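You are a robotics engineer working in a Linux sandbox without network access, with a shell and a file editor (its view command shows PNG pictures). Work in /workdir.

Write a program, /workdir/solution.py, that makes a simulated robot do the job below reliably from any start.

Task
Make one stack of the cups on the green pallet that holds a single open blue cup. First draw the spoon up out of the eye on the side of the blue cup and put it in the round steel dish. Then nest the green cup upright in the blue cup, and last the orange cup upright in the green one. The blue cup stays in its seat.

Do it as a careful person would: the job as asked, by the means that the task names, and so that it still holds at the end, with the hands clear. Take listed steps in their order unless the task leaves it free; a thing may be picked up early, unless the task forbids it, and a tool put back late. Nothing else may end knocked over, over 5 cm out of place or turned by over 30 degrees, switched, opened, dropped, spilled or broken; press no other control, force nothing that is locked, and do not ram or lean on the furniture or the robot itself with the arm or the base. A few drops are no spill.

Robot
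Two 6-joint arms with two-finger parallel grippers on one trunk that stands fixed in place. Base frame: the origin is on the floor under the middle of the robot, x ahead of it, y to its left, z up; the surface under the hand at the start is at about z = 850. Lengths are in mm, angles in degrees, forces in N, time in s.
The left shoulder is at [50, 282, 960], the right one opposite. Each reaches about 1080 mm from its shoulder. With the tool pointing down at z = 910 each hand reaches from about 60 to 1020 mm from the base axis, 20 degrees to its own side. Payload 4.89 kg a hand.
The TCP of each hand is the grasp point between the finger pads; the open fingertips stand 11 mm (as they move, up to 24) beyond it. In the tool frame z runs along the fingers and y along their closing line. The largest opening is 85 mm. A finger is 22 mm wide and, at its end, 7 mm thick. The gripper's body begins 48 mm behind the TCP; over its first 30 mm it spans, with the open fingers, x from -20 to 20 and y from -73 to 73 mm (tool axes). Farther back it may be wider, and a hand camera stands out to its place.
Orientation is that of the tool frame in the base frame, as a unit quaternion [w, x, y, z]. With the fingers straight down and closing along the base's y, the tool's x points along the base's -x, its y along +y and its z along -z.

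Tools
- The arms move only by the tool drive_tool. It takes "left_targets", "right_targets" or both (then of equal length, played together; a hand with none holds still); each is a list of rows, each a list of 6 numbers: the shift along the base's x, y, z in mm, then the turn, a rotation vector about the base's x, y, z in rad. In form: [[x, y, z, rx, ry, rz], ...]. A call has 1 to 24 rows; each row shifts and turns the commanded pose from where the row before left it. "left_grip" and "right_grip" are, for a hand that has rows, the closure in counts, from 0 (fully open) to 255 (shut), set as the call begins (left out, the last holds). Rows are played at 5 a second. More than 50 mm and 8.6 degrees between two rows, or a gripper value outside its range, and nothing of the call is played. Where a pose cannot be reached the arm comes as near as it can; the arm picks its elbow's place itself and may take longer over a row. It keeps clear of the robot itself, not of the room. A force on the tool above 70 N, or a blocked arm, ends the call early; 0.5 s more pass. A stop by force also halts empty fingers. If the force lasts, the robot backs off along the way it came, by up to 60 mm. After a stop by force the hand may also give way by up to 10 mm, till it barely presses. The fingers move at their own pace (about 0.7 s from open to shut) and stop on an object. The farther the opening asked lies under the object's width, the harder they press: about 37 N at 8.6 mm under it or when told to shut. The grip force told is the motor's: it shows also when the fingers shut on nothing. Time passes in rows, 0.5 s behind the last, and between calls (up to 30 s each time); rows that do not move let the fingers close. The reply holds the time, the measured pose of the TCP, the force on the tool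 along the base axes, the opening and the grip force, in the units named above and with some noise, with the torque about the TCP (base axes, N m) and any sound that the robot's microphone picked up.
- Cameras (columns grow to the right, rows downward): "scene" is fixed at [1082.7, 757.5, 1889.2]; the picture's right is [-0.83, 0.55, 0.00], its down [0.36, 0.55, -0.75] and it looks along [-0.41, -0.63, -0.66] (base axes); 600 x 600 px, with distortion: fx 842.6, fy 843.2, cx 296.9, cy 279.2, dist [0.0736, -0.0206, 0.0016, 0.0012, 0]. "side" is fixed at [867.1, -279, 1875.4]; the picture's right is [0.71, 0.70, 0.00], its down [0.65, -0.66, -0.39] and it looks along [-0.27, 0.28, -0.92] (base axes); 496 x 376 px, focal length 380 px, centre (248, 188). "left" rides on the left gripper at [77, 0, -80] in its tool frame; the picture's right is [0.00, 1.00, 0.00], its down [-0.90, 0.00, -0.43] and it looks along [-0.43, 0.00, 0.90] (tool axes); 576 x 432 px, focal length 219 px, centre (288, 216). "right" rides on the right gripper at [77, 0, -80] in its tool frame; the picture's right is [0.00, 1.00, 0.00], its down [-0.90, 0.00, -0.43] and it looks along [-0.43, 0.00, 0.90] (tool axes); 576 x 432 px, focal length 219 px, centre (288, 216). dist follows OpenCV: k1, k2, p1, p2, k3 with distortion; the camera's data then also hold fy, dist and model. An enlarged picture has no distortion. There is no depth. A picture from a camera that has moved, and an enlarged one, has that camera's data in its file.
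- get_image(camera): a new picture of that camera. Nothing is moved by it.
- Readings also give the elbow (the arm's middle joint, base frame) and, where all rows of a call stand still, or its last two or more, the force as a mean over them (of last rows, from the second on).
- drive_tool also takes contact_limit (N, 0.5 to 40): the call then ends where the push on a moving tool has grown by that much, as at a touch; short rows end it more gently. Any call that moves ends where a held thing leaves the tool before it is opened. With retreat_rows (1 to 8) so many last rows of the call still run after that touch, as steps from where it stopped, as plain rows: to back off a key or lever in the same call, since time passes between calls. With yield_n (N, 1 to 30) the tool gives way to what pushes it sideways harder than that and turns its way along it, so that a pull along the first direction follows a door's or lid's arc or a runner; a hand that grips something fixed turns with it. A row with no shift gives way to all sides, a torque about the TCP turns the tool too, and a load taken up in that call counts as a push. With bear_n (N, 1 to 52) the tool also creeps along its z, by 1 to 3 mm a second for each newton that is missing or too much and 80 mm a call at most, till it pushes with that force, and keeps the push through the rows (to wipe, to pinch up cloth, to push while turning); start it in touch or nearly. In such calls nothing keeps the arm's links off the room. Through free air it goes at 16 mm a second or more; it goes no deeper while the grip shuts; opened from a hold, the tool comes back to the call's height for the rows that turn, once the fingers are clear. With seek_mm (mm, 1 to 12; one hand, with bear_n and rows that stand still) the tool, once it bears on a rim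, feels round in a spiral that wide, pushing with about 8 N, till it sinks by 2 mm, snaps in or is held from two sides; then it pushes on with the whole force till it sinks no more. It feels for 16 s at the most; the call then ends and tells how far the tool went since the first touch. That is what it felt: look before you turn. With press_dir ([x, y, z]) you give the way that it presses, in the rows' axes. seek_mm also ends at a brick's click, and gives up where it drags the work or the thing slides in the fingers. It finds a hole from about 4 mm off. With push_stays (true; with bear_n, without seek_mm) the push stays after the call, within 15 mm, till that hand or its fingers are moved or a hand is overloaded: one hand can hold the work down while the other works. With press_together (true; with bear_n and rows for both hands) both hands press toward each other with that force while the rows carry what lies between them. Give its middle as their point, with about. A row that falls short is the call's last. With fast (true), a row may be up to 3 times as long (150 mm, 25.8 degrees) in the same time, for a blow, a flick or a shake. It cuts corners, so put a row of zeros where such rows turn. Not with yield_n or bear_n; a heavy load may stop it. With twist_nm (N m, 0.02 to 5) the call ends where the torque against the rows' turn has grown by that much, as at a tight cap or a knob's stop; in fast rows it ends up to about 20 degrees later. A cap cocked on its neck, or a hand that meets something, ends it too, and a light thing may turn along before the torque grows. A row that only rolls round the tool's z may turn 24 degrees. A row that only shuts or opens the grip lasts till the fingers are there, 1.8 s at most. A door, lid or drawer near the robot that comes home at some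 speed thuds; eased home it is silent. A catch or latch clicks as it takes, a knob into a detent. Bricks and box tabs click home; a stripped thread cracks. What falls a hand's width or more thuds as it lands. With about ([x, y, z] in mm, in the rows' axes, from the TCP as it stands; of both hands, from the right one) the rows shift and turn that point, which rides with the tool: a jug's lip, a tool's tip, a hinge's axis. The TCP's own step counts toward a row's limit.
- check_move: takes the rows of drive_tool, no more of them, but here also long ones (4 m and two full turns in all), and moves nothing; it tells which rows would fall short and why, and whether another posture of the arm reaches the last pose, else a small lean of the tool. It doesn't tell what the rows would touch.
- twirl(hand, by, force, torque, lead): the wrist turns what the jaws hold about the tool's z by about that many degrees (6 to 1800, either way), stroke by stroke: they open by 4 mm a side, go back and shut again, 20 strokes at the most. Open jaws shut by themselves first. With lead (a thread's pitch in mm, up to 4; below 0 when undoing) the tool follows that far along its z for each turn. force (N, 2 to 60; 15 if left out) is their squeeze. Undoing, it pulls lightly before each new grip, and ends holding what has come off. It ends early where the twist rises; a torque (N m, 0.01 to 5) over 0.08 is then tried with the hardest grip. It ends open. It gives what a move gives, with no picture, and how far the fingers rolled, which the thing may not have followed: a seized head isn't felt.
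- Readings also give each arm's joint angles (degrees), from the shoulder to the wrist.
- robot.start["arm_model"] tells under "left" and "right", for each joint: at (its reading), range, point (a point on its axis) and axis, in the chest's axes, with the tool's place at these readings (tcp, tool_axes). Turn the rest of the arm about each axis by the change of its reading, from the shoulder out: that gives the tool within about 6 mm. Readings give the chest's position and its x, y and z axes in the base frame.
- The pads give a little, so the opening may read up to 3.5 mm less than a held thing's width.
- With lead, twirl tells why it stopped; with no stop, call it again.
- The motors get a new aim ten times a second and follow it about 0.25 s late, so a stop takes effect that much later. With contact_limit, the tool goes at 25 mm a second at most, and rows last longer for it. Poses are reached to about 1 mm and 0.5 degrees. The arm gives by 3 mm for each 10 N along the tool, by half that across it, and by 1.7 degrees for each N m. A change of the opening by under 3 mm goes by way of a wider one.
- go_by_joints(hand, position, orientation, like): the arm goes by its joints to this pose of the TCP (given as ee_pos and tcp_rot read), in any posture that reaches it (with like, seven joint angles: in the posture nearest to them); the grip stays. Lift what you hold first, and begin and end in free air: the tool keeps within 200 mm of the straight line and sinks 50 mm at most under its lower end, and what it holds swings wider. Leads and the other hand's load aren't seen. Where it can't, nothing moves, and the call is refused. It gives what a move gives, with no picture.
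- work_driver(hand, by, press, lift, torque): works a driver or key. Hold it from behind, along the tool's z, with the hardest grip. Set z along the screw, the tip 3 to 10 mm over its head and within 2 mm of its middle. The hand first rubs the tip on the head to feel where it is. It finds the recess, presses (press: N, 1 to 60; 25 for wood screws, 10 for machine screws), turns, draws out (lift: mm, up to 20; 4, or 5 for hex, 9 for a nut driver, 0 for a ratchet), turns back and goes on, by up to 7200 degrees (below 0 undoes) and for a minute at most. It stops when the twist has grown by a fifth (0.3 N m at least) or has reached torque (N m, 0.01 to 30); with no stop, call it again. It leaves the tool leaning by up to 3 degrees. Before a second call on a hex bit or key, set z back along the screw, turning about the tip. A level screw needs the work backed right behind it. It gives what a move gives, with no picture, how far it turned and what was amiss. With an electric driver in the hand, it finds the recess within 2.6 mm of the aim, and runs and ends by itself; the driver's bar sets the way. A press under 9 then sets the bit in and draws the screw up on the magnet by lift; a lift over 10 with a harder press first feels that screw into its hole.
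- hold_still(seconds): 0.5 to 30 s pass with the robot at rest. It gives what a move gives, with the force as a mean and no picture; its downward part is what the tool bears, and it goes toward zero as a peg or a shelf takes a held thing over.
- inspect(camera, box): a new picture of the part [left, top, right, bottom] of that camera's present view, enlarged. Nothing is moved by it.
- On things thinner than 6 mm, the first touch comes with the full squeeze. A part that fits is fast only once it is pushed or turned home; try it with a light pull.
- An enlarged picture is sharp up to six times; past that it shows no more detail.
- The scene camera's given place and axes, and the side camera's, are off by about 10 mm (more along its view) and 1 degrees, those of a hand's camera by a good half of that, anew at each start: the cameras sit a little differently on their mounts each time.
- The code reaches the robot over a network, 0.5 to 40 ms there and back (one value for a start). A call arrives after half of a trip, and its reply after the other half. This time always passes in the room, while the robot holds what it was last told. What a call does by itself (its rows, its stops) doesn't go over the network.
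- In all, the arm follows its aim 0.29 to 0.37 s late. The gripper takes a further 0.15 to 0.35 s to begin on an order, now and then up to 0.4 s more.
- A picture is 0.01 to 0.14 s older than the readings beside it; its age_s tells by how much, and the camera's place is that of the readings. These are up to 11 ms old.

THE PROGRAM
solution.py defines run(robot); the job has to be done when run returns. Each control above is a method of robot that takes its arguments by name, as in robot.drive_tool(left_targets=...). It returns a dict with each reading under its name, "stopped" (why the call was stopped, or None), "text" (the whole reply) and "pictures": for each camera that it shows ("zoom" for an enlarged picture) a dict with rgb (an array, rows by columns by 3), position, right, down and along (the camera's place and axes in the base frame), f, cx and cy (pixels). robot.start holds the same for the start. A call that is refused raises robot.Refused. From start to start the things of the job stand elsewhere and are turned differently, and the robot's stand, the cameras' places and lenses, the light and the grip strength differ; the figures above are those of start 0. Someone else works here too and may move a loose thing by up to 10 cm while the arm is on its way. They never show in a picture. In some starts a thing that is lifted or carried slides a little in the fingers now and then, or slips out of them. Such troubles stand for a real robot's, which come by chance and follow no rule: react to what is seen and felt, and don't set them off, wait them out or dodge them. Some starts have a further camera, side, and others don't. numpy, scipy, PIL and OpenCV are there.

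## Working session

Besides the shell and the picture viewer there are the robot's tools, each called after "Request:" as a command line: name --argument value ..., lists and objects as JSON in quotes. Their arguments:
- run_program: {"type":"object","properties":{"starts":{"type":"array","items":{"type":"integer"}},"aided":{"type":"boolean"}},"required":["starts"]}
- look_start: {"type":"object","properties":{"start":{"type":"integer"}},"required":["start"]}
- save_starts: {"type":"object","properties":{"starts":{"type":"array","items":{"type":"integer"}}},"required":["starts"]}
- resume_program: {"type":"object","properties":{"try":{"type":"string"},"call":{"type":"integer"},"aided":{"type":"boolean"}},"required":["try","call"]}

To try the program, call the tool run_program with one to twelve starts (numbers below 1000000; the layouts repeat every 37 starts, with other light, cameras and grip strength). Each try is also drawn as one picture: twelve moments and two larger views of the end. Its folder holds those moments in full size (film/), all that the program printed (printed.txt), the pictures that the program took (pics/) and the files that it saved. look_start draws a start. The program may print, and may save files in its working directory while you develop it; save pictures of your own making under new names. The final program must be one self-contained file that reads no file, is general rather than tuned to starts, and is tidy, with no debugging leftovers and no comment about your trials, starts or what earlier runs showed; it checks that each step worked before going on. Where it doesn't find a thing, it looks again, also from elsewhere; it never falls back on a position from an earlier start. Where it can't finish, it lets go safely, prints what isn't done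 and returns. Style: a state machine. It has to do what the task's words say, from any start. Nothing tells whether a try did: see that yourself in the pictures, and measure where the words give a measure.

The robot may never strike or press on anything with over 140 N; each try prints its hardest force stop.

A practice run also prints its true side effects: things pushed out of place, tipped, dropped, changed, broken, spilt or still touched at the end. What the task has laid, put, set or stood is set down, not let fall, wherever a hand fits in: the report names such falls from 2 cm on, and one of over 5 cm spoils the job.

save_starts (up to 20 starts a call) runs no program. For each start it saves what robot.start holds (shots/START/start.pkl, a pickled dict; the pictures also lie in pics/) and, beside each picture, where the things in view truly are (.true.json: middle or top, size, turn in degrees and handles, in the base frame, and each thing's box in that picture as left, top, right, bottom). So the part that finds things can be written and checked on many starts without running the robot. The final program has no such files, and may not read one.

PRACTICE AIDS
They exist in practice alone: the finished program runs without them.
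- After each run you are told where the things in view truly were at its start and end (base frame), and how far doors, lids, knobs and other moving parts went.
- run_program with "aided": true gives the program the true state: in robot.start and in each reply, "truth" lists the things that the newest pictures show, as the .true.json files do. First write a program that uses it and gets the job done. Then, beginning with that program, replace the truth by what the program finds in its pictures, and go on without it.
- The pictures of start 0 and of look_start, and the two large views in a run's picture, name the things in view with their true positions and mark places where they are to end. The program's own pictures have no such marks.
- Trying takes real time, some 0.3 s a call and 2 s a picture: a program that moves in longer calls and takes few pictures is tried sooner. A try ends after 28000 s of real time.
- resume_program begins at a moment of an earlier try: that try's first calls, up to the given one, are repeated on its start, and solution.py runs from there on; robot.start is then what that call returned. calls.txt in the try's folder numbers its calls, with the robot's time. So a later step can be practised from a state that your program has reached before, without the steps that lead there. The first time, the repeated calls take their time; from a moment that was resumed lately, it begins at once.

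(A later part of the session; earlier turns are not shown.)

```bash
cd /workdir; grep -h "PIC lost\|PIC end" runs/007_start{3,5,7,9}/dbg.txt | sed -e "s/('coffee.*('steel[^)]*),//; s/\.0//g" | cut -c1-260; python3 - <<'E'
import pickle,cv2,numpy as np
ims=[]
for s in (3,5,7,9):
    L=pickle.load(open(f'runs/007_start{s}/log.pkl','rb'))
    ims.append([r for r in L if r['tag']=='end'][0]['pictures']['scene']['rgb'][:,:,::-1])
L=pickle.load(open(f'runs/007_start5/log.pkl','rb'))
for t in ('released','above'):
    im=np.zeros((600,600,3),np.uint8); im[:432,:576]=list([r for r in L if r['tag']==t][0]['pictures'].values())[0]['rgb'][:,:,::-1]; ims.append(im)
cv2.imwrite('v/a.png',np.vstack([np.hstack(ims[:3]),np.hstack(ims[3:])]))
E
```

```text
  PIC lost [ ('cup', [271, 67, 892], 28, 82, [829, 954]), ('cup', [687, 33, 925], -101, 0, [877, 973]), ('cup', [412, 367, 898], 112, 0, [850, 945])]
  PIC end [ ('cup', [271, 67, 892], 28, 82, [829, 954]), ('cup', [687, 33, 925], -101, 0, [877, 973]), ('cup', [412, 367, 898], 112, 0, [850, 945])]
  PIC lost [ ('cup', [854, -1, 949], 96, 0, [901, 997]), ('cup', [853, -18, 925], -102, 0, [877, 973]), ('cup', [498, 151, 880], 29, 82, [812, 947])]
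  PIC end [ ('cup', [854, -1, 949], 96, 0, [901, 997]), ('cup', [853, -18, 925], -102, 0, [877, 973]), ('cup', [498, 151, 880], 29, 82, [812, 947])]
  PIC lost [ ('cup', [855, -42, 949], 77, 0, [901, 997]), ('cup', [852, -59, 925], -100, 0, [877, 973]), ('cup', [461, -112, 880], -42, 82, [812, 947])]
  PIC end [ ('cup', [855, -42, 949], 77, 0, [901, 997]), ('cup', [852, -59, 925], -100, 0, [877, 973]), ('cup', [461, -112, 880], -42, 82, [812, 947])]
  PIC lost [ ('cup', [790, 87, 949], -35, 0, [901, 997]), ('cup', [781, 84, 925], -100, 0, [877, 973]), ('cup', [672, 166, 891], -76, 82, [829, 954])]
  PIC end [ ('cup', [790, 87, 949], -35, 0, [901, 997]), ('cup', [781, 84, 925], -100, 0, [877, 973]), ('cup', [672, 166, 891], -76, 82, [829, 954])]
```

View /workdir/v/a.png

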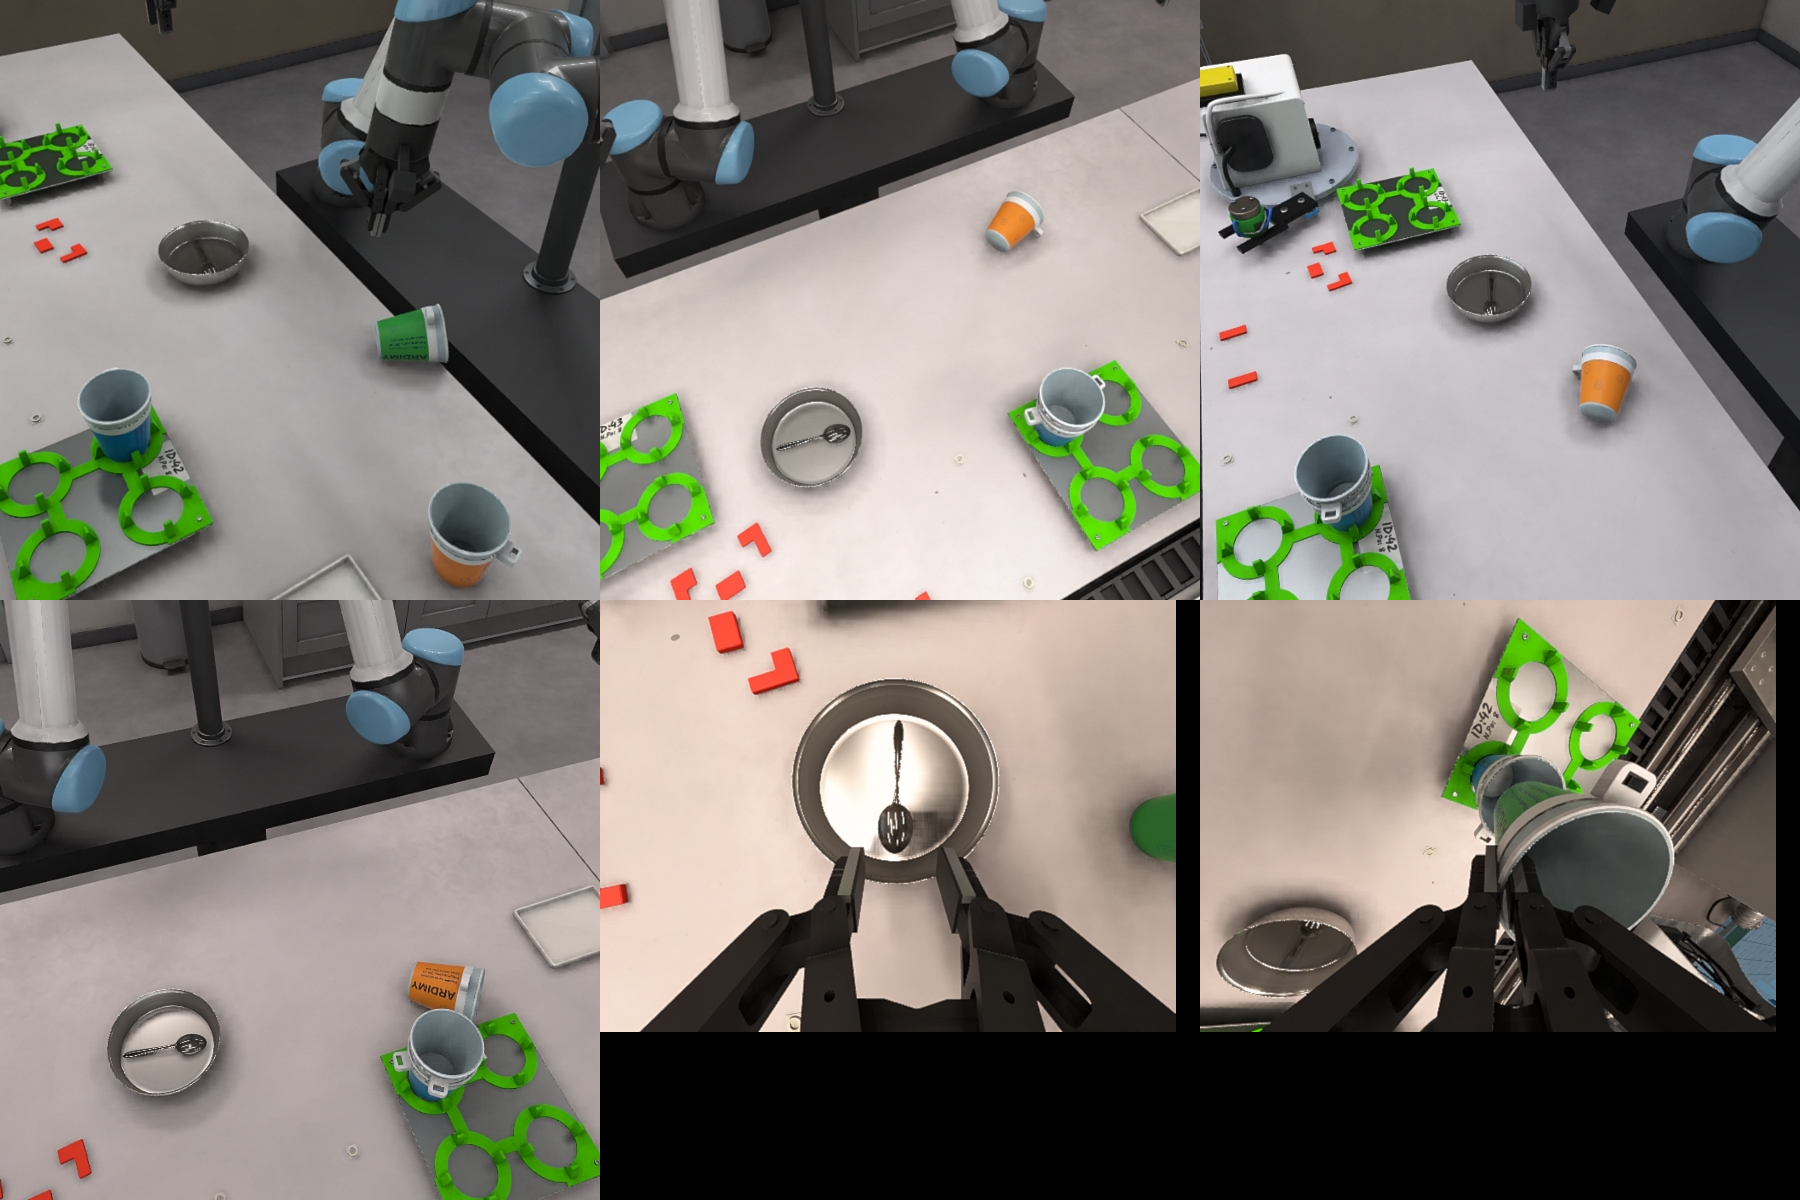

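```bash
cd /workdir && ls && cat head.py && cat exp4.py
```

```text
aided.py
ex1.py
exp2.py
exp3.py
exp4.py
geo.py
head.py
held.sh
mont.py
pics
runs
sheet.py
shots
solution.py
start0
summ.py
t1.py
t2.py
v
import numpy as np, pickle, cv2
from scipy.spatial.transform import Rotation as Rot
UP=np.array([0,0,1.])
def unit(v): v=np.asarray(v,float); return v/np.linalg.norm(v)
def heading(a): return np.array([np.cos(np.radians(a)),np.sin(np.radians(a)),0.])
def turn(axis,deg): return Rot.from_rotvec(unit(axis)*np.radians(deg)).as_matrix()
def frame(z,x):
    z=unit(z); x=unit(x-z*(x@z)); return np.column_stack([x,np.cross(z,x),z])
def quat2R(q): return Rot.from_quat([q[1],q[2],q[3],q[0]]).as_matrix()
class Arm:
    def __init__(s,robot,name):
        s.r=robot; s.n=name; s.last=robot.start; s.aim=s.pose(); s.log=[]
        s.base=np.array([60,420. if name=='left' else -420.,960]); s.off=-134 if name=='left' else 134
    def pose(s): return np.array(s.last[s.n+'_ee_pos']),quat2R(s.last[s.n+'_tcp_rot'])
    def width(s): return s.last[s.n+'_gripper_width']
    def joints(s,p,R):
        z=R[:,2]; w=p-242*z-s.base
        az=np.arctan2(w[1],w[0])-np.arcsin(s.off/np.hypot(w[0],w[1]))
        u=heading(np.degrees(az)); v=np.cross(UP,u); a=unit(np.cross(z,v)); q=w-100*a
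        roll=np.degrees(np.arctan2(np.cross(-a,R[:,0])@z,-a@R[:,0]))
        return np.degrees(az),np.hypot(q@u,q[2]),roll
    def go(s,p,R,step=35,grip=None,rest=1,**k):
        p0,R0=s.aim; p=np.array(p,float)
        a0=s.joints(p0,R0); a1=s.joints(p,R)
        yaw=(a1[0]-a1[2])-(a0[0]-a0[2])
        rv=Rot.from_matrix(R@(turn(UP,yaw)@R0).T).as_rotvec()
        rv=Rot.from_matrix(turn(UP,-yaw)@R@R0.T).as_rotvec()
        n=int(max(1,np.ceil(np.linalg.norm(p-p0)/step),np.ceil((abs(yaw)+np.degrees(np.linalg.norm(rv)))/8)))
        Rs=[turn(UP,yaw*i/n)@Rot.from_rotvec(rv*i/n).as_matrix()@R0 for i in range(n+1)]
        rows=[list(np.r_[(p-p0)/n,Rot.from_matrix(Rs[i+1]@Rs[i].T).as_rotvec()]) for i in range(n)]+[[0.]*6]*rest
        while rows:
            a={s.n+'_targets':rows[:24]}; rows=rows[24:]
            if grip is not None: a[s.n+'_grip']=int(np.clip(255-grip*3,0,255))
            s.last=s.r.drive_tool(**a,**k)
            if s.last['stopped']: break
        p1,R1=s.pose()
        e=np.degrees(Rot.from_matrix(R1@R.T).magnitude())
        s.aim=(p1,R1) if s.last['stopped'] or np.linalg.norm(p1-p)>4 or e>2.5 else (p,R)
        print(s.n,'t',s.last['time'],np.round(p),'err',np.round(p1-p,1),e.round(2),'stop',s.last['stopped'],'w',s.width(),s.last[s.n+'_grasp_force'],'F',s.last[s.n+'_wrist_force'],np.round(a1),s.last[s.n+'_joint angles'],[l for l in s.last['text'].split('\n') if 'sound' in l or 'heard' in l])
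    def grip(s,w,rest=4): s.go(*s.aim,grip=w,rest=rest)
    def pic(s,tag,cam=None):
        r=s.r.get_image(camera=cam or s.n); r['tag']=tag; r['pose']=s.pose(); s.log.append(r)
        print('  PIC',tag,[(t['name'][:6],t['centre'],t['yaw'],t['tilt'],t['foot_top_z']) for t in r['truth'] if t['name'] in('cup','coffee spoon','steel parts dish')])
        return r['truth']
def rim(t):
    c=np.array(t['centre'],float)-8.5*heading(t['yaw']); c[2]=t['foot_top_z'][1]; return c
def near(tr,name,p): return min([t for t in tr if t['name']==name],key=lambda t:np.linalg.norm(np.array(t['centre'])[:2]-p[:2]))
def pinch(c,psi,side):
    e=heading(psi); z=-(UP*np.cos(np.radians(8.5))+e*np.sin(np.radians(8.5)))
    R=frame(z,side*np.cross(UP,e))
    return c+39.2*e+z*(19-24),R
_f=[]
def print(*a):
    if not _f: _f.append(open('dbg.txt','w'))
    _f[0].write(' '.join(str(x) for x in a)+'\n'); _f[0].flush()
def pinch(c,psi,side):
    e=heading(psi); z=-(UP*np.cos(np.radians(8.5))+e*np.sin(np.radians(8.5)))
    R=frame(z,side*np.cross(UP,e))
    return c+39.2*e+z*(34-24),R
def run(robot):
    _f.clear()
    A={n:Arm(robot,n) for n in('left','right')}; a=A['right']
    tr=robot.start['truth']
    cups=[t for t in tr if t['name']=='cup']; green,blue,orange=cups
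    dish=np.array([t for t in tr if t['name']=='steel parts dish'][0]['centre'],float); dish[2]=864
    DOWN=np.diag([-1.,1,-1])
    park={'left':[400,480,1200],'right':[400,-480,1200]}
    A['left'].go(park['left'],DOWN)
    def sp(tag,name='coffee spoon'):
        p,R=a.pose(); t=min([t for t in a.pic(tag) if t['name']==name],key=lambda t:np.linalg.norm(t['centre']-p))
        print('HELD',name[:3],tag,np.round((np.array(t['centre'])-p)@R,1),t['centre'],t['tilt'],a.width(),a.last[a.n+'_grasp_force'],a.last['stopped'])
    C=rim(blue)
    def spoon():
        er=heading(blue['yaw']); tau=np.radians(35)
        z=-(np.sin(tau)*er+np.cos(tau)*UP); R=frame(z,er)
        G=C+51.5*er+3*UP; P=G+z*(14-23.3)+R[:,0]*3
        a.go(P-z*60+UP*60,R,grip=44); a.go(P-z*40,R);  a.go(P,R,step=8,contact_limit=6)
        a.grip(25.5); sp('gripped')
        d=unit(UP+0.188*er)
        a.go(P+d*90,R,step=6); sp('out')
        if a.width()<26: return
        e=-er; el=np.radians(62)
        z2=-(np.cos(el)*e+np.sin(el)*UP); R2=frame(z2,-e)
        def put(): return dish+34*e+UP*18+z2*(14-23.3)+R2[:,0]*3
        P2=put()
        a.go(P2+UP*170,R,step=30); sp('over')
        if a.width()<26: return
        a.go(P2+UP*90,R2); sp('turned')
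        if a.width()<26: return
        t=a.pic('dish')
        dish[:2]=near(t,'steel parts dish',dish)['centre'][:2]; P2=put()
        a.go(P2+UP*25,R2); a.go(P2-UP*3,R2,step=3,contact_limit=4); sp('down'); print('DOWN',np.round(a.pose()[0]-P2))
        a.grip(40); a.go(a.aim[0]-z2*60,R2,step=15); sp('released')
    spoon()
    p,R=a.pose(); a.go(p+UP*120,R)
    top=C.copy()
    for cup in (green,orange):
        c=rim(cup)
        n=min(A,key=lambda n:np.linalg.norm((A[n].base-C)[:2])+.3*np.linalg.norm((A[n].base-c)[:2]))
        if A[n] is not a: a.go(park[a.n],DOWN); a=A[n]
        b=a.base-top; psi2=np.degrees(np.arctan2(b[1],b[0]))
        def best(cup):
            c=rim(cup)
            return min([(abs(q-psi2)+.2*abs(a.joints(*pinch(c,q,sd))[2]),q,sd) for q in psi2+np.arange(-90,91,10) for sd in(1,-1) if heading(q)@heading(cup['yaw'])<.7 and abs(a.joints(*pinch(c,q,sd))[2])<165])[1:]
        for k in range(3):
            psi,sd=best(cup); P,R=pinch(c,psi,sd)
            a.go([P[0],P[1],1100],R,grip=26); a.go(P-R[:,2]*70,R); cup=near(a.pic('precup'),'cup',c)
            if np.linalg.norm(rim(cup)-c)<3: break
            print('MOVED',np.round(rim(cup)-c)); c=rim(cup)
        a.go(P,R,step=8,contact_limit=6); a.grip(0); sp('pinched','cup')
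        def lost():
            if a.width()<1: print('LOST',a.last['time'],a.pose()[0]); robot.hold_still(seconds=2); a.pic('lost','scene'); return True
        a.go(P+UP*160,R,step=25); sp('lifted','cup')
        if lost(): break
        P2,R2=pinch(top+UP*24.5,psi2,sd)
        T=turn(np.cross(UP,heading(psi2)),8); bot=top+UP*16; Ph=bot+T@(P2+UP*87-bot)
        a.go(Ph,T@R2,step=25); sp('above','cup')
        if lost(): break
        a.go(P2+UP*45,R2,step=8); a.go(P2+UP*12,R2,step=3,contact_limit=4); sp('touch','cup')
        print('DOWN',np.round(a.pose()[0]-P2))
        a.grip(20); a.go(a.aim[0]-R2[:,2]*45,R2,step=8); a.pic('nested')
        top=top+UP*24.5
        a.go(a.aim[0]+heading(psi2)*80+UP*40,R2)
    a.go(park[a.n],DOWN); a.pic('end','scene')
    pickle.dump(A['right'].log+A['left'].log,open('log.pkl','wb'))
```

```bash
cd /workdir && cat geo.py && cat sheet.py && cat summ.py && cat mont.py && ls runs shots/0 shots/0/pics v
```

```text
import numpy as np, cv2, pickle
from scipy.spatial.transform import Rotation as Rot
from scipy.optimize import least_squares
from scipy.ndimage import map_coordinates, gaussian_filter1d, gaussian_filter
class View:
    def __init__(s,p):
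        s.rgb=p['rgb']; s.p0=np.array(p['position'],float)
        A=np.column_stack([p['right'],p['down'],p['along']]); s.A0=Rot.from_matrix(A).as_matrix()
        s.f=p['f']; s.c=np.array([p['cx'],p['cy']]); s.set(np.zeros(7))
    def set(s,d):
        s.p=s.p0+s.A0@d[:3]; s.A=s.A0@Rot.from_rotvec(np.radians(d[3:6])).as_matrix(); s.k=1+d[6]/100
    def proj(s,X):
        d=(np.asarray(X)-s.p)@s.A
        return s.c+s.k*s.f*d[...,:2]/d[...,2:]-0.5
    def ray(s,u):
        u=np.asarray(u,float)+0.5
        d=np.concatenate([(u-s.c)/(s.k*s.f),np.ones(u.shape[:-1]+(1,))],-1)@s.A.T
        return d/np.linalg.norm(d,axis=-1,keepdims=True)
    def onz(s,u,z):
        d=s.ray(u); return s.p+d*((z-s.p[2])/d[...,2:])
def circ(C,R,n=90):
    t=np.arange(n)*2*np.pi/n
    return np.array(C)+R*np.c_[np.cos(t),np.sin(t),0*t]
def samp(im,u): return cv2.remap(im,u[...,0].astype(np.float32),u[...,1].astype(np.float32),cv2.INTER_LINEAR,borderMode=cv2.BORDER_REPLICATE)
def strip(v,C,R,w,n=90,step=.5):
    u=v.proj(circ(C,R,n)); t=np.roll(u,-1,0)-np.roll(u,1,0); nr=np.c_[t[:,1],-t[:,0]]; nr/=np.linalg.norm(nr,axis=1)[:,None]
    if np.mean(np.sum(nr*(u-u.mean(0)),1))<0: nr=-nr
    s=np.arange(-w,w+.01,step)
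    return u,nr,s,samp(v.rgb.astype(np.float32),u[:,None]+nr[:,None]*s[None,:,None])
def ridge(v,C,R,w):
    sc=v.f/np.linalg.norm(C-v.p)
    u,nr,s,S=strip(v,C,R,w+3*sc)
    g=np.log(S.mean(2)+8)
    r=-gaussian_filter1d(g,max(.9*sc,.8)/.5,axis=1,order=2)
    r[:,np.abs(s)>w]=-1
    return u,nr,s,r
def fit1(v,C,R=39.7):
    C=np.array(C,float)
    u,nr,s,r=ridge(v,C,R,40)
    r=np.clip(r/np.percentile(r,98),0,1)
    best=(-1,)
    for sc in np.arange(-8,8.1,1):
      for dx in range(-30,31):
        dy=np.arange(-30,31)[:,None]
        off=nr[:,0]*dx+nr[:,1]*dy+sc
        idx=np.clip(np.round((off-s[0])/.5).astype(int),0,len(s)-1)
        q=r[np.arange(len(u)),idx].mean(1); k=q.argmax()
        if q[k]>best[0]: best=(q[k],off[k])
    off=best[1]
    r=ridge(v,C,R,40)[3]
    r[np.abs(s[None]-off[:,None])>3]=-1
    k=r.argmax(1)
    return u+nr*s[k][:,None]
def ba(V,P,C0,R0,usef=True):
    def res(x):
        o=[]
        for v,p in zip(V,P):
            v.set(x[:7]); X=v.onz(p,x[9]); d=X[:,:2]-x[7:9]; r=np.linalg.norm(d,axis=1)
            Q=np.c_[x[7:9]+d/r[:,None]*x[10],np.full(len(d),x[9])]
            T=Q+np.c_[-d[:,1],d[:,0],0*r]/r[:,None]*.1
            q=v.proj(Q); t=v.proj(T)-q; t/=np.linalg.norm(t,axis=1)[:,None]
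            o.append((p-q)[:,0]*t[:,1]-(p-q)[:,1]*t[:,0])
        res.o=o
        return np.r_[np.concatenate(o),x[:3]/10,x[3:6],x[6]*(1 if usef else 1000)]
    r=least_squares(res,np.r_[np.zeros(7),C0,R0],loss='soft_l1',f_scale=.5)
    res(r.x); print(np.round(r.x,2),[round(float(np.median(np.abs(o))),2) for o in res.o])
    return r.x
import pickle,sys,cv2,numpy as np
L=pickle.load(open(sys.argv[1]+'/log.pkl','rb'))
a,b=int(sys.argv[2]),int(sys.argv[3])
ims=[]
for r in L[a:b]:
    im=list(r['pictures'].values())[0]['rgb'][:,:,::-1].copy()
    t=np.zeros((432,576,3),np.uint8); sc=min(432/im.shape[0],576/im.shape[1]); im=cv2.resize(im,(int(im.shape[1]*sc),int(im.shape[0]*sc))); t[:im.shape[0],:im.shape[1]]=im
    cv2.putText(t,r.get('tag',''),(5,20),0,.7,(0,255,255),2); ims.append(t)
while len(ims)%3: ims.append(ims[0]*0)
cv2.imwrite('v/a.png',np.vstack([np.hstack(ims[i:i+3]) for i in range(0,len(ims),3)]))
import pickle,json,glob,os,sys
for s in sorted(int(x) for x in os.listdir('shots')):
    d=pickle.load(open(f'shots/{s}/start.pkl','rb'))
    th={}
    for f in glob.glob(f'shots/{s}/pics/*.true.json'):
        for t in json.load(open(f))['things']:
            th[(t['name'],tuple(t['centre']))]=t
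    print(s, d['left_ee_pos'], d['right_ee_pos'], {c:(p['rgb'].shape[:2],p['f'], p.get('model')) for c,p in d['pictures'].items()}, d['pictures']['scene']['position'])
    for k,t in th.items():
        print('    ',t['name'],t['centre'],t['size'],t['yaw'],t['tilt'],t['foot_top_z'])
import pickle,sys,numpy as np,cv2
cam=sys.argv[1]; ss=[int(x) for x in sys.argv[3:]]
ims=[]
for s in ss:
    d=pickle.load(open(f'shots/{s}/start.pkl','rb'))
    im=d['pictures'][cam]['rgb'][:,:,::-1].copy()
    t=np.zeros((600,600,3),np.uint8) if cam=='scene' else np.zeros((432,576,3),np.uint8)
    sc=min(t.shape[0]/im.shape[0],t.shape[1]/im.shape[1])
    im=cv2.resize(im,(int(im.shape[1]*sc),int(im.shape[0]*sc)))
    t[:im.shape[0],:im.shape[1]]=im
    cv2.putText(t,str(s),(5,25),0,0.9,(0,255,255),2)
    ims.append(t)
while len(ims)%3: ims.append(ims[0]*0)
cv2.imwrite(sys.argv[2],np.vstack([np.hstack(ims[i:i+3]) for i in range(0,len(ims),3)]))
runs:
002_start4
003_start3
004_start3
005_start0
005_start1
005_start2
005_start3
005_start4
005_start5
005_start6
005_start7
006_start0
006_start1
006_start10
006_start11
006_start2
006_start3
006_start4
006_start5
006_start6
006_start7
006_start8
006_start9
007_start0
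007_start10
007_start3
007_start4
007_start5
007_start7
007_start9

shots/0:
pics
start.pkl

shots/0/pics:
000_left.json
000_left.png
000_left.true.json
000_right.json
000_right.png
000_right.true.json
000_scene.json
000_scene.png
000_scene.true.json
000_side.json
000_side.png
000_side.true.json

v:
002_start4.cal
002_start4.png
003_start3.cal
003_start3.png
a.png
b.png
c.png
m1.png
m2.png
m3.png
```

```bash
cd /workdir && python mont.py scene v/m1.png 0 1 2 3 4 5 && python summ.py | head -60
```

```text
0 [500.1, 253.0, 1232.0] [431.6, -196.1, 1262.6] {'scene': ((600, 600), 842.6, 'radial'), 'right': ((432, 576), 218.6, None), 'left': ((432, 576), 218.6, None), 'side': ((376, 496), 380.0, None)} [1082.7  757.5 1889.2]
     coffee spoon [858.0, 43.0, 942.0] [113.0, 30.0, 19.0] -24.0 90 [886.0, 999.0]
     steel parts dish [657.0, -259.0, 871.0] [150.0, 146.0, 42.0] 36.0 0 [850.0, 892.0]
     cup [764.0, -48.0, 898.0] [99.0, 82.0, 95.0] -177.0 0 [850.0, 945.0]
     cup [866.0, 82.0, 925.0] [99.0, 82.0, 95.0] -100.0 0 [877.0, 973.0]
     cup [502.0, 243.0, 898.0] [99.0, 82.0, 95.0] -79.0 0 [850.0, 945.0]
     puzzle tray [670.0, 420.0, 856.0] [150.0, 110.0, 12.0] -88.0 0 [850.0, 862.0]
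1 [468.1, 76.4, 1197.2] [430.2, -359.2, 1291.4] {'scene': ((600, 600), 676.2, 'radial'), 'right': ((432, 576), 218.6, None), 'left': ((432, 576), 218.6, None), 'side': ((376, 496), 403.8, None)} [1090.6  441.6 1690.4]
     coffee spoon [844.0, -140.0, 942.0] [113.0, 30.0, 19.0] -24.0 90 [886.0, 999.0]
     steel parts dish [845.0, -337.0, 871.0] [150.0, 146.0, 42.0] -13.0 0 [850.0, 892.0]
     cup [497.0, -266.0, 898.0] [99.0, 82.0, 95.0] 24.0 0 [850.0, 945.0]
     cup [852.0, -101.0, 925.0] [99.0, 82.0, 95.0] -100.0 0 [877.0, 973.0]
     cup [598.0, 174.0, 898.0] [99.0, 82.0, 95.0] -150.0 0 [850.0, 945.0]
2 [381.0, 73.8, 1279.4] [458.9, -406.2, 1224.3] {'scene': ((600, 600), 645.9, 'radial'), 'right': ((432, 576), 218.6, None), 'left': ((432, 576), 218.6, None), 'side': ((376, 496), 371.0, None)} [1036.9  229.6 1659.5]
     coffee spoon [894.0, -115.0, 942.0] [113.0, 30.0, 19.0] -24.0 90 [886.0, 999.0]
     steel parts dish [603.0, -447.0, 871.0] [150.0, 146.0, 42.0] 171.0 0 [850.0, 892.0]
     cup [483.0, -157.0, 898.0] [99.0, 82.0, 95.0] 172.0 0 [850.0, 945.0]
     cup [902.0, -76.0, 925.0] [99.0, 82.0, 95.0] -100.0 0 [877.0, 973.0]
     cup [444.0, -6.0, 898.0] [99.0, 82.0, 95.0] -116.0 0 [850.0, 945.0]
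3 [437.4, 183.5, 1226.0] [441.0, -175.0, 1227.6] {'scene': ((600, 600), 727.0, 'radial'), 'right': ((432, 576), 218.6, None), 'left': ((432, 576), 218.6, None), 'side': ((376, 496), 400.4, None)} [ 774.1  654.8 1621.8]
     coffee spoon [679.0, -7.0, 942.0] [113.0, 30.0, 19.0] -24.0 90 [886.0, 999.0]
     steel parts dish [446.0, -271.0, 871.0] [150.0, 146.0, 42.0] -67.0 0 [850.0, 892.0]
     cup [362.0, 17.0, 898.0] [99.0, 82.0, 95.0] -21.0 0 [850.0, 945.0]
     cup [687.0, 32.0, 925.0] [99.0, 82.0, 95.0] -100.0 0 [877.0, 973.0]
     cup [412.0, 367.0, 898.0] [99.0, 82.0, 95.0] 112.0 0 [850.0, 945.0]
     puzzle tray [570.0, 370.0, 856.0] [150.0, 110.0, 12.0] -88.0 0 [850.0, 862.0]
4 [520.0, 209.1, 1214.9] [362.8, -137.5, 1278.4] {'scene': ((600, 600), 503.7, 'radial'), 'right': ((432, 576), 218.6, None), 'left': ((432, 576), 218.6, None), 'side': ((376, 496), 357.9, None)} [ 623.1 -642.6 1683.1]
     coffee spoon [794.0, 31.0, 942.0] [113.0, 30.0, 19.0] -24.0 90 [886.0, 999.0]
     steel parts dish [460.0, -295.0, 871.0] [150.0, 146.0, 42.0] -53.0 0 [850.0, 892.0]
     cup [455.0, -20.0, 898.0] [99.0, 82.0, 95.0] 75.0 0 [850.0, 945.0]
     cup [802.0, 70.0, 925.0] [99.0, 82.0, 95.0] -100.0 0 [877.0, 973.0]
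     cup [495.0, 180.0, 898.0] [99.0, 82.0, 95.0] 146.0 0 [850.0, 945.0]
     puzzle tray [570.0, 470.0, 856.0] [150.0, 110.0, 12.0] -88.0 0 [850.0, 862.0]
5 [463.7, 99.5, 1210.2] [431.7, -357.5, 1268.4] {'scene': ((600, 600), 593.9, 'radial'), 'right': ((432, 576), 218.6, None), 'left': ((432, 576), 218.6, None), 'side': ((376, 496), 313.6, None)} [1056.2 -362.3 1751.9]
     coffee spoon [844.0, -58.0, 942.0] [113.0, 30.0, 19.0] -24.0 90 [886.0, 999.0]
     steel parts dish [707.0, -340.0, 871.0] [150.0, 146.0, 42.0] 59.0 0 [850.0, 892.0]
     cup [479.0, -256.0, 898.0] [99.0, 82.0, 95.0] 92.0 0 [850.0, 945.0]
     cup [852.0, -19.0, 925.0] [99.0, 82.0, 95.0] -100.0 0 [877.0, 973.0]
     cup [471.0, 2.0, 898.0] [99.0, 82.0, 95.0] -154.0 0 [850.0, 945.0]
6 [442.1, 171.9, 1214.1] [495.8, -261.9, 1198.0] {'scene': ((600, 600), 842.6, 'radial'), 'right': ((432, 576), 218.6, None), 'left': ((432, 576), 218.6, None), 'side': ((376, 496), 419.5, None)} [1274.  -286.9 1911.9]
     coffee spoon [746.0, 43.0, 942.0] [113.0, 30.0, 19.0] -24.0 90 [886.0, 999.0]
     steel parts dish [460.0, -255.0, 871.0] [150.0, 146.0, 42.0] 30.0 0 [850.0, 892.0]
     cup [461.0, -36.0, 898.0] [99.0, 82.0, 95.0] 111.0 0 [850.0, 945.0]
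     cup [754.0, 82.0, 925.0] [99.0, 82.0, 95.0] -100.0 0 [877.0, 973.0]
     cup [414.0, 182.0, 898.0] [99.0, 82.0, 95.0] -172.0 0 [850.0, 945.0]
     L-shaped puzzle piece [700.0, -364.0, 853.0] [45.0, 31.0, 6.0] -172.0 0 [850.0, 856.0]
     puzzle tile [737.0, -409.0, 853.0] [34.0, 24.0, 6.0] -84.0 0 [850.0, 856.0]
7 [385.9, 39.8, 1194.8] [385.0, -276.7, 1285.6] {'scene': ((600, 600), 617.9, 'radial'), 'right': ((432, 576), 218.6, None), 'left': ((432, 576), 218.6, None), 'side': ((376, 496), 453.2, None)} [ 787.9  364.5 1666.1]
     coffee spoon [844.0, -100.0, 942.0] [113.0, 30.0, 19.0] -24.0 90 [886.0, 999.0]
     steel parts dish [550.0, -366.0, 871.0] [150.0, 146.0, 42.0] -37.0 0 [850.0, 892.0]
     cup [617.0, -149.0, 898.0] [99.0, 82.0, 95.0] 75.0 0 [850.0, 945.0]
     cup [852.0, -61.0, 925.0] [99.0, 82.0, 95.0] -100.0 0 [877.0, 973.0]
     cup [396.0, -8.0, 898.0] [99.0, 82.0, 95.0] 16.0 0 [850.0, 945.0]
8 [376.9, 91.4, 1267.9] [341.5, -184.5, 1290.9] {'scene': ((600, 600), 763.9, 'radial'), 'right': ((432, 576), 218.6, None), 'left': ((432, 576), 218.6, None), 'side': ((376, 496), 416.2, None)} [ 701.3  490.1 1661. ]
     coffee spoon [673.0, -6.0, 943.0] [113.0, 30.0, 19.0] -97.0 87 [886.0, 999.0]
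     steel parts dish [523.0, -446.0, 871.0] [150.0, 146.0, 42.0] 94.0 0 [850.0, 892.0]
     cup [625.0, -187.0, 898.0] [99.0, 82.0, 95.0] 126.0 0 [850.0, 945.0]
     cup [680.0, 32.0, 925.0] [99.0, 82.0, 95.0] -100.0 0 [877.0, 973.0]
     cup [389.0, 173.0, 898.0] [99.0, 82.0, 95.0] 36.0 0 [850.0, 945.0]
9 [491.6, 268.8, 1195.4] [513.3, -225.3, 1184.3] {'scene': ((600, 600), 639.6, 'radial'), 'right': ((432, 576), 218.6, None), 'left': ((432, 576), 218.6, None), 'side': ((376, 496), 458.5, None)} [1033.2 -168.1 1718.7]
```

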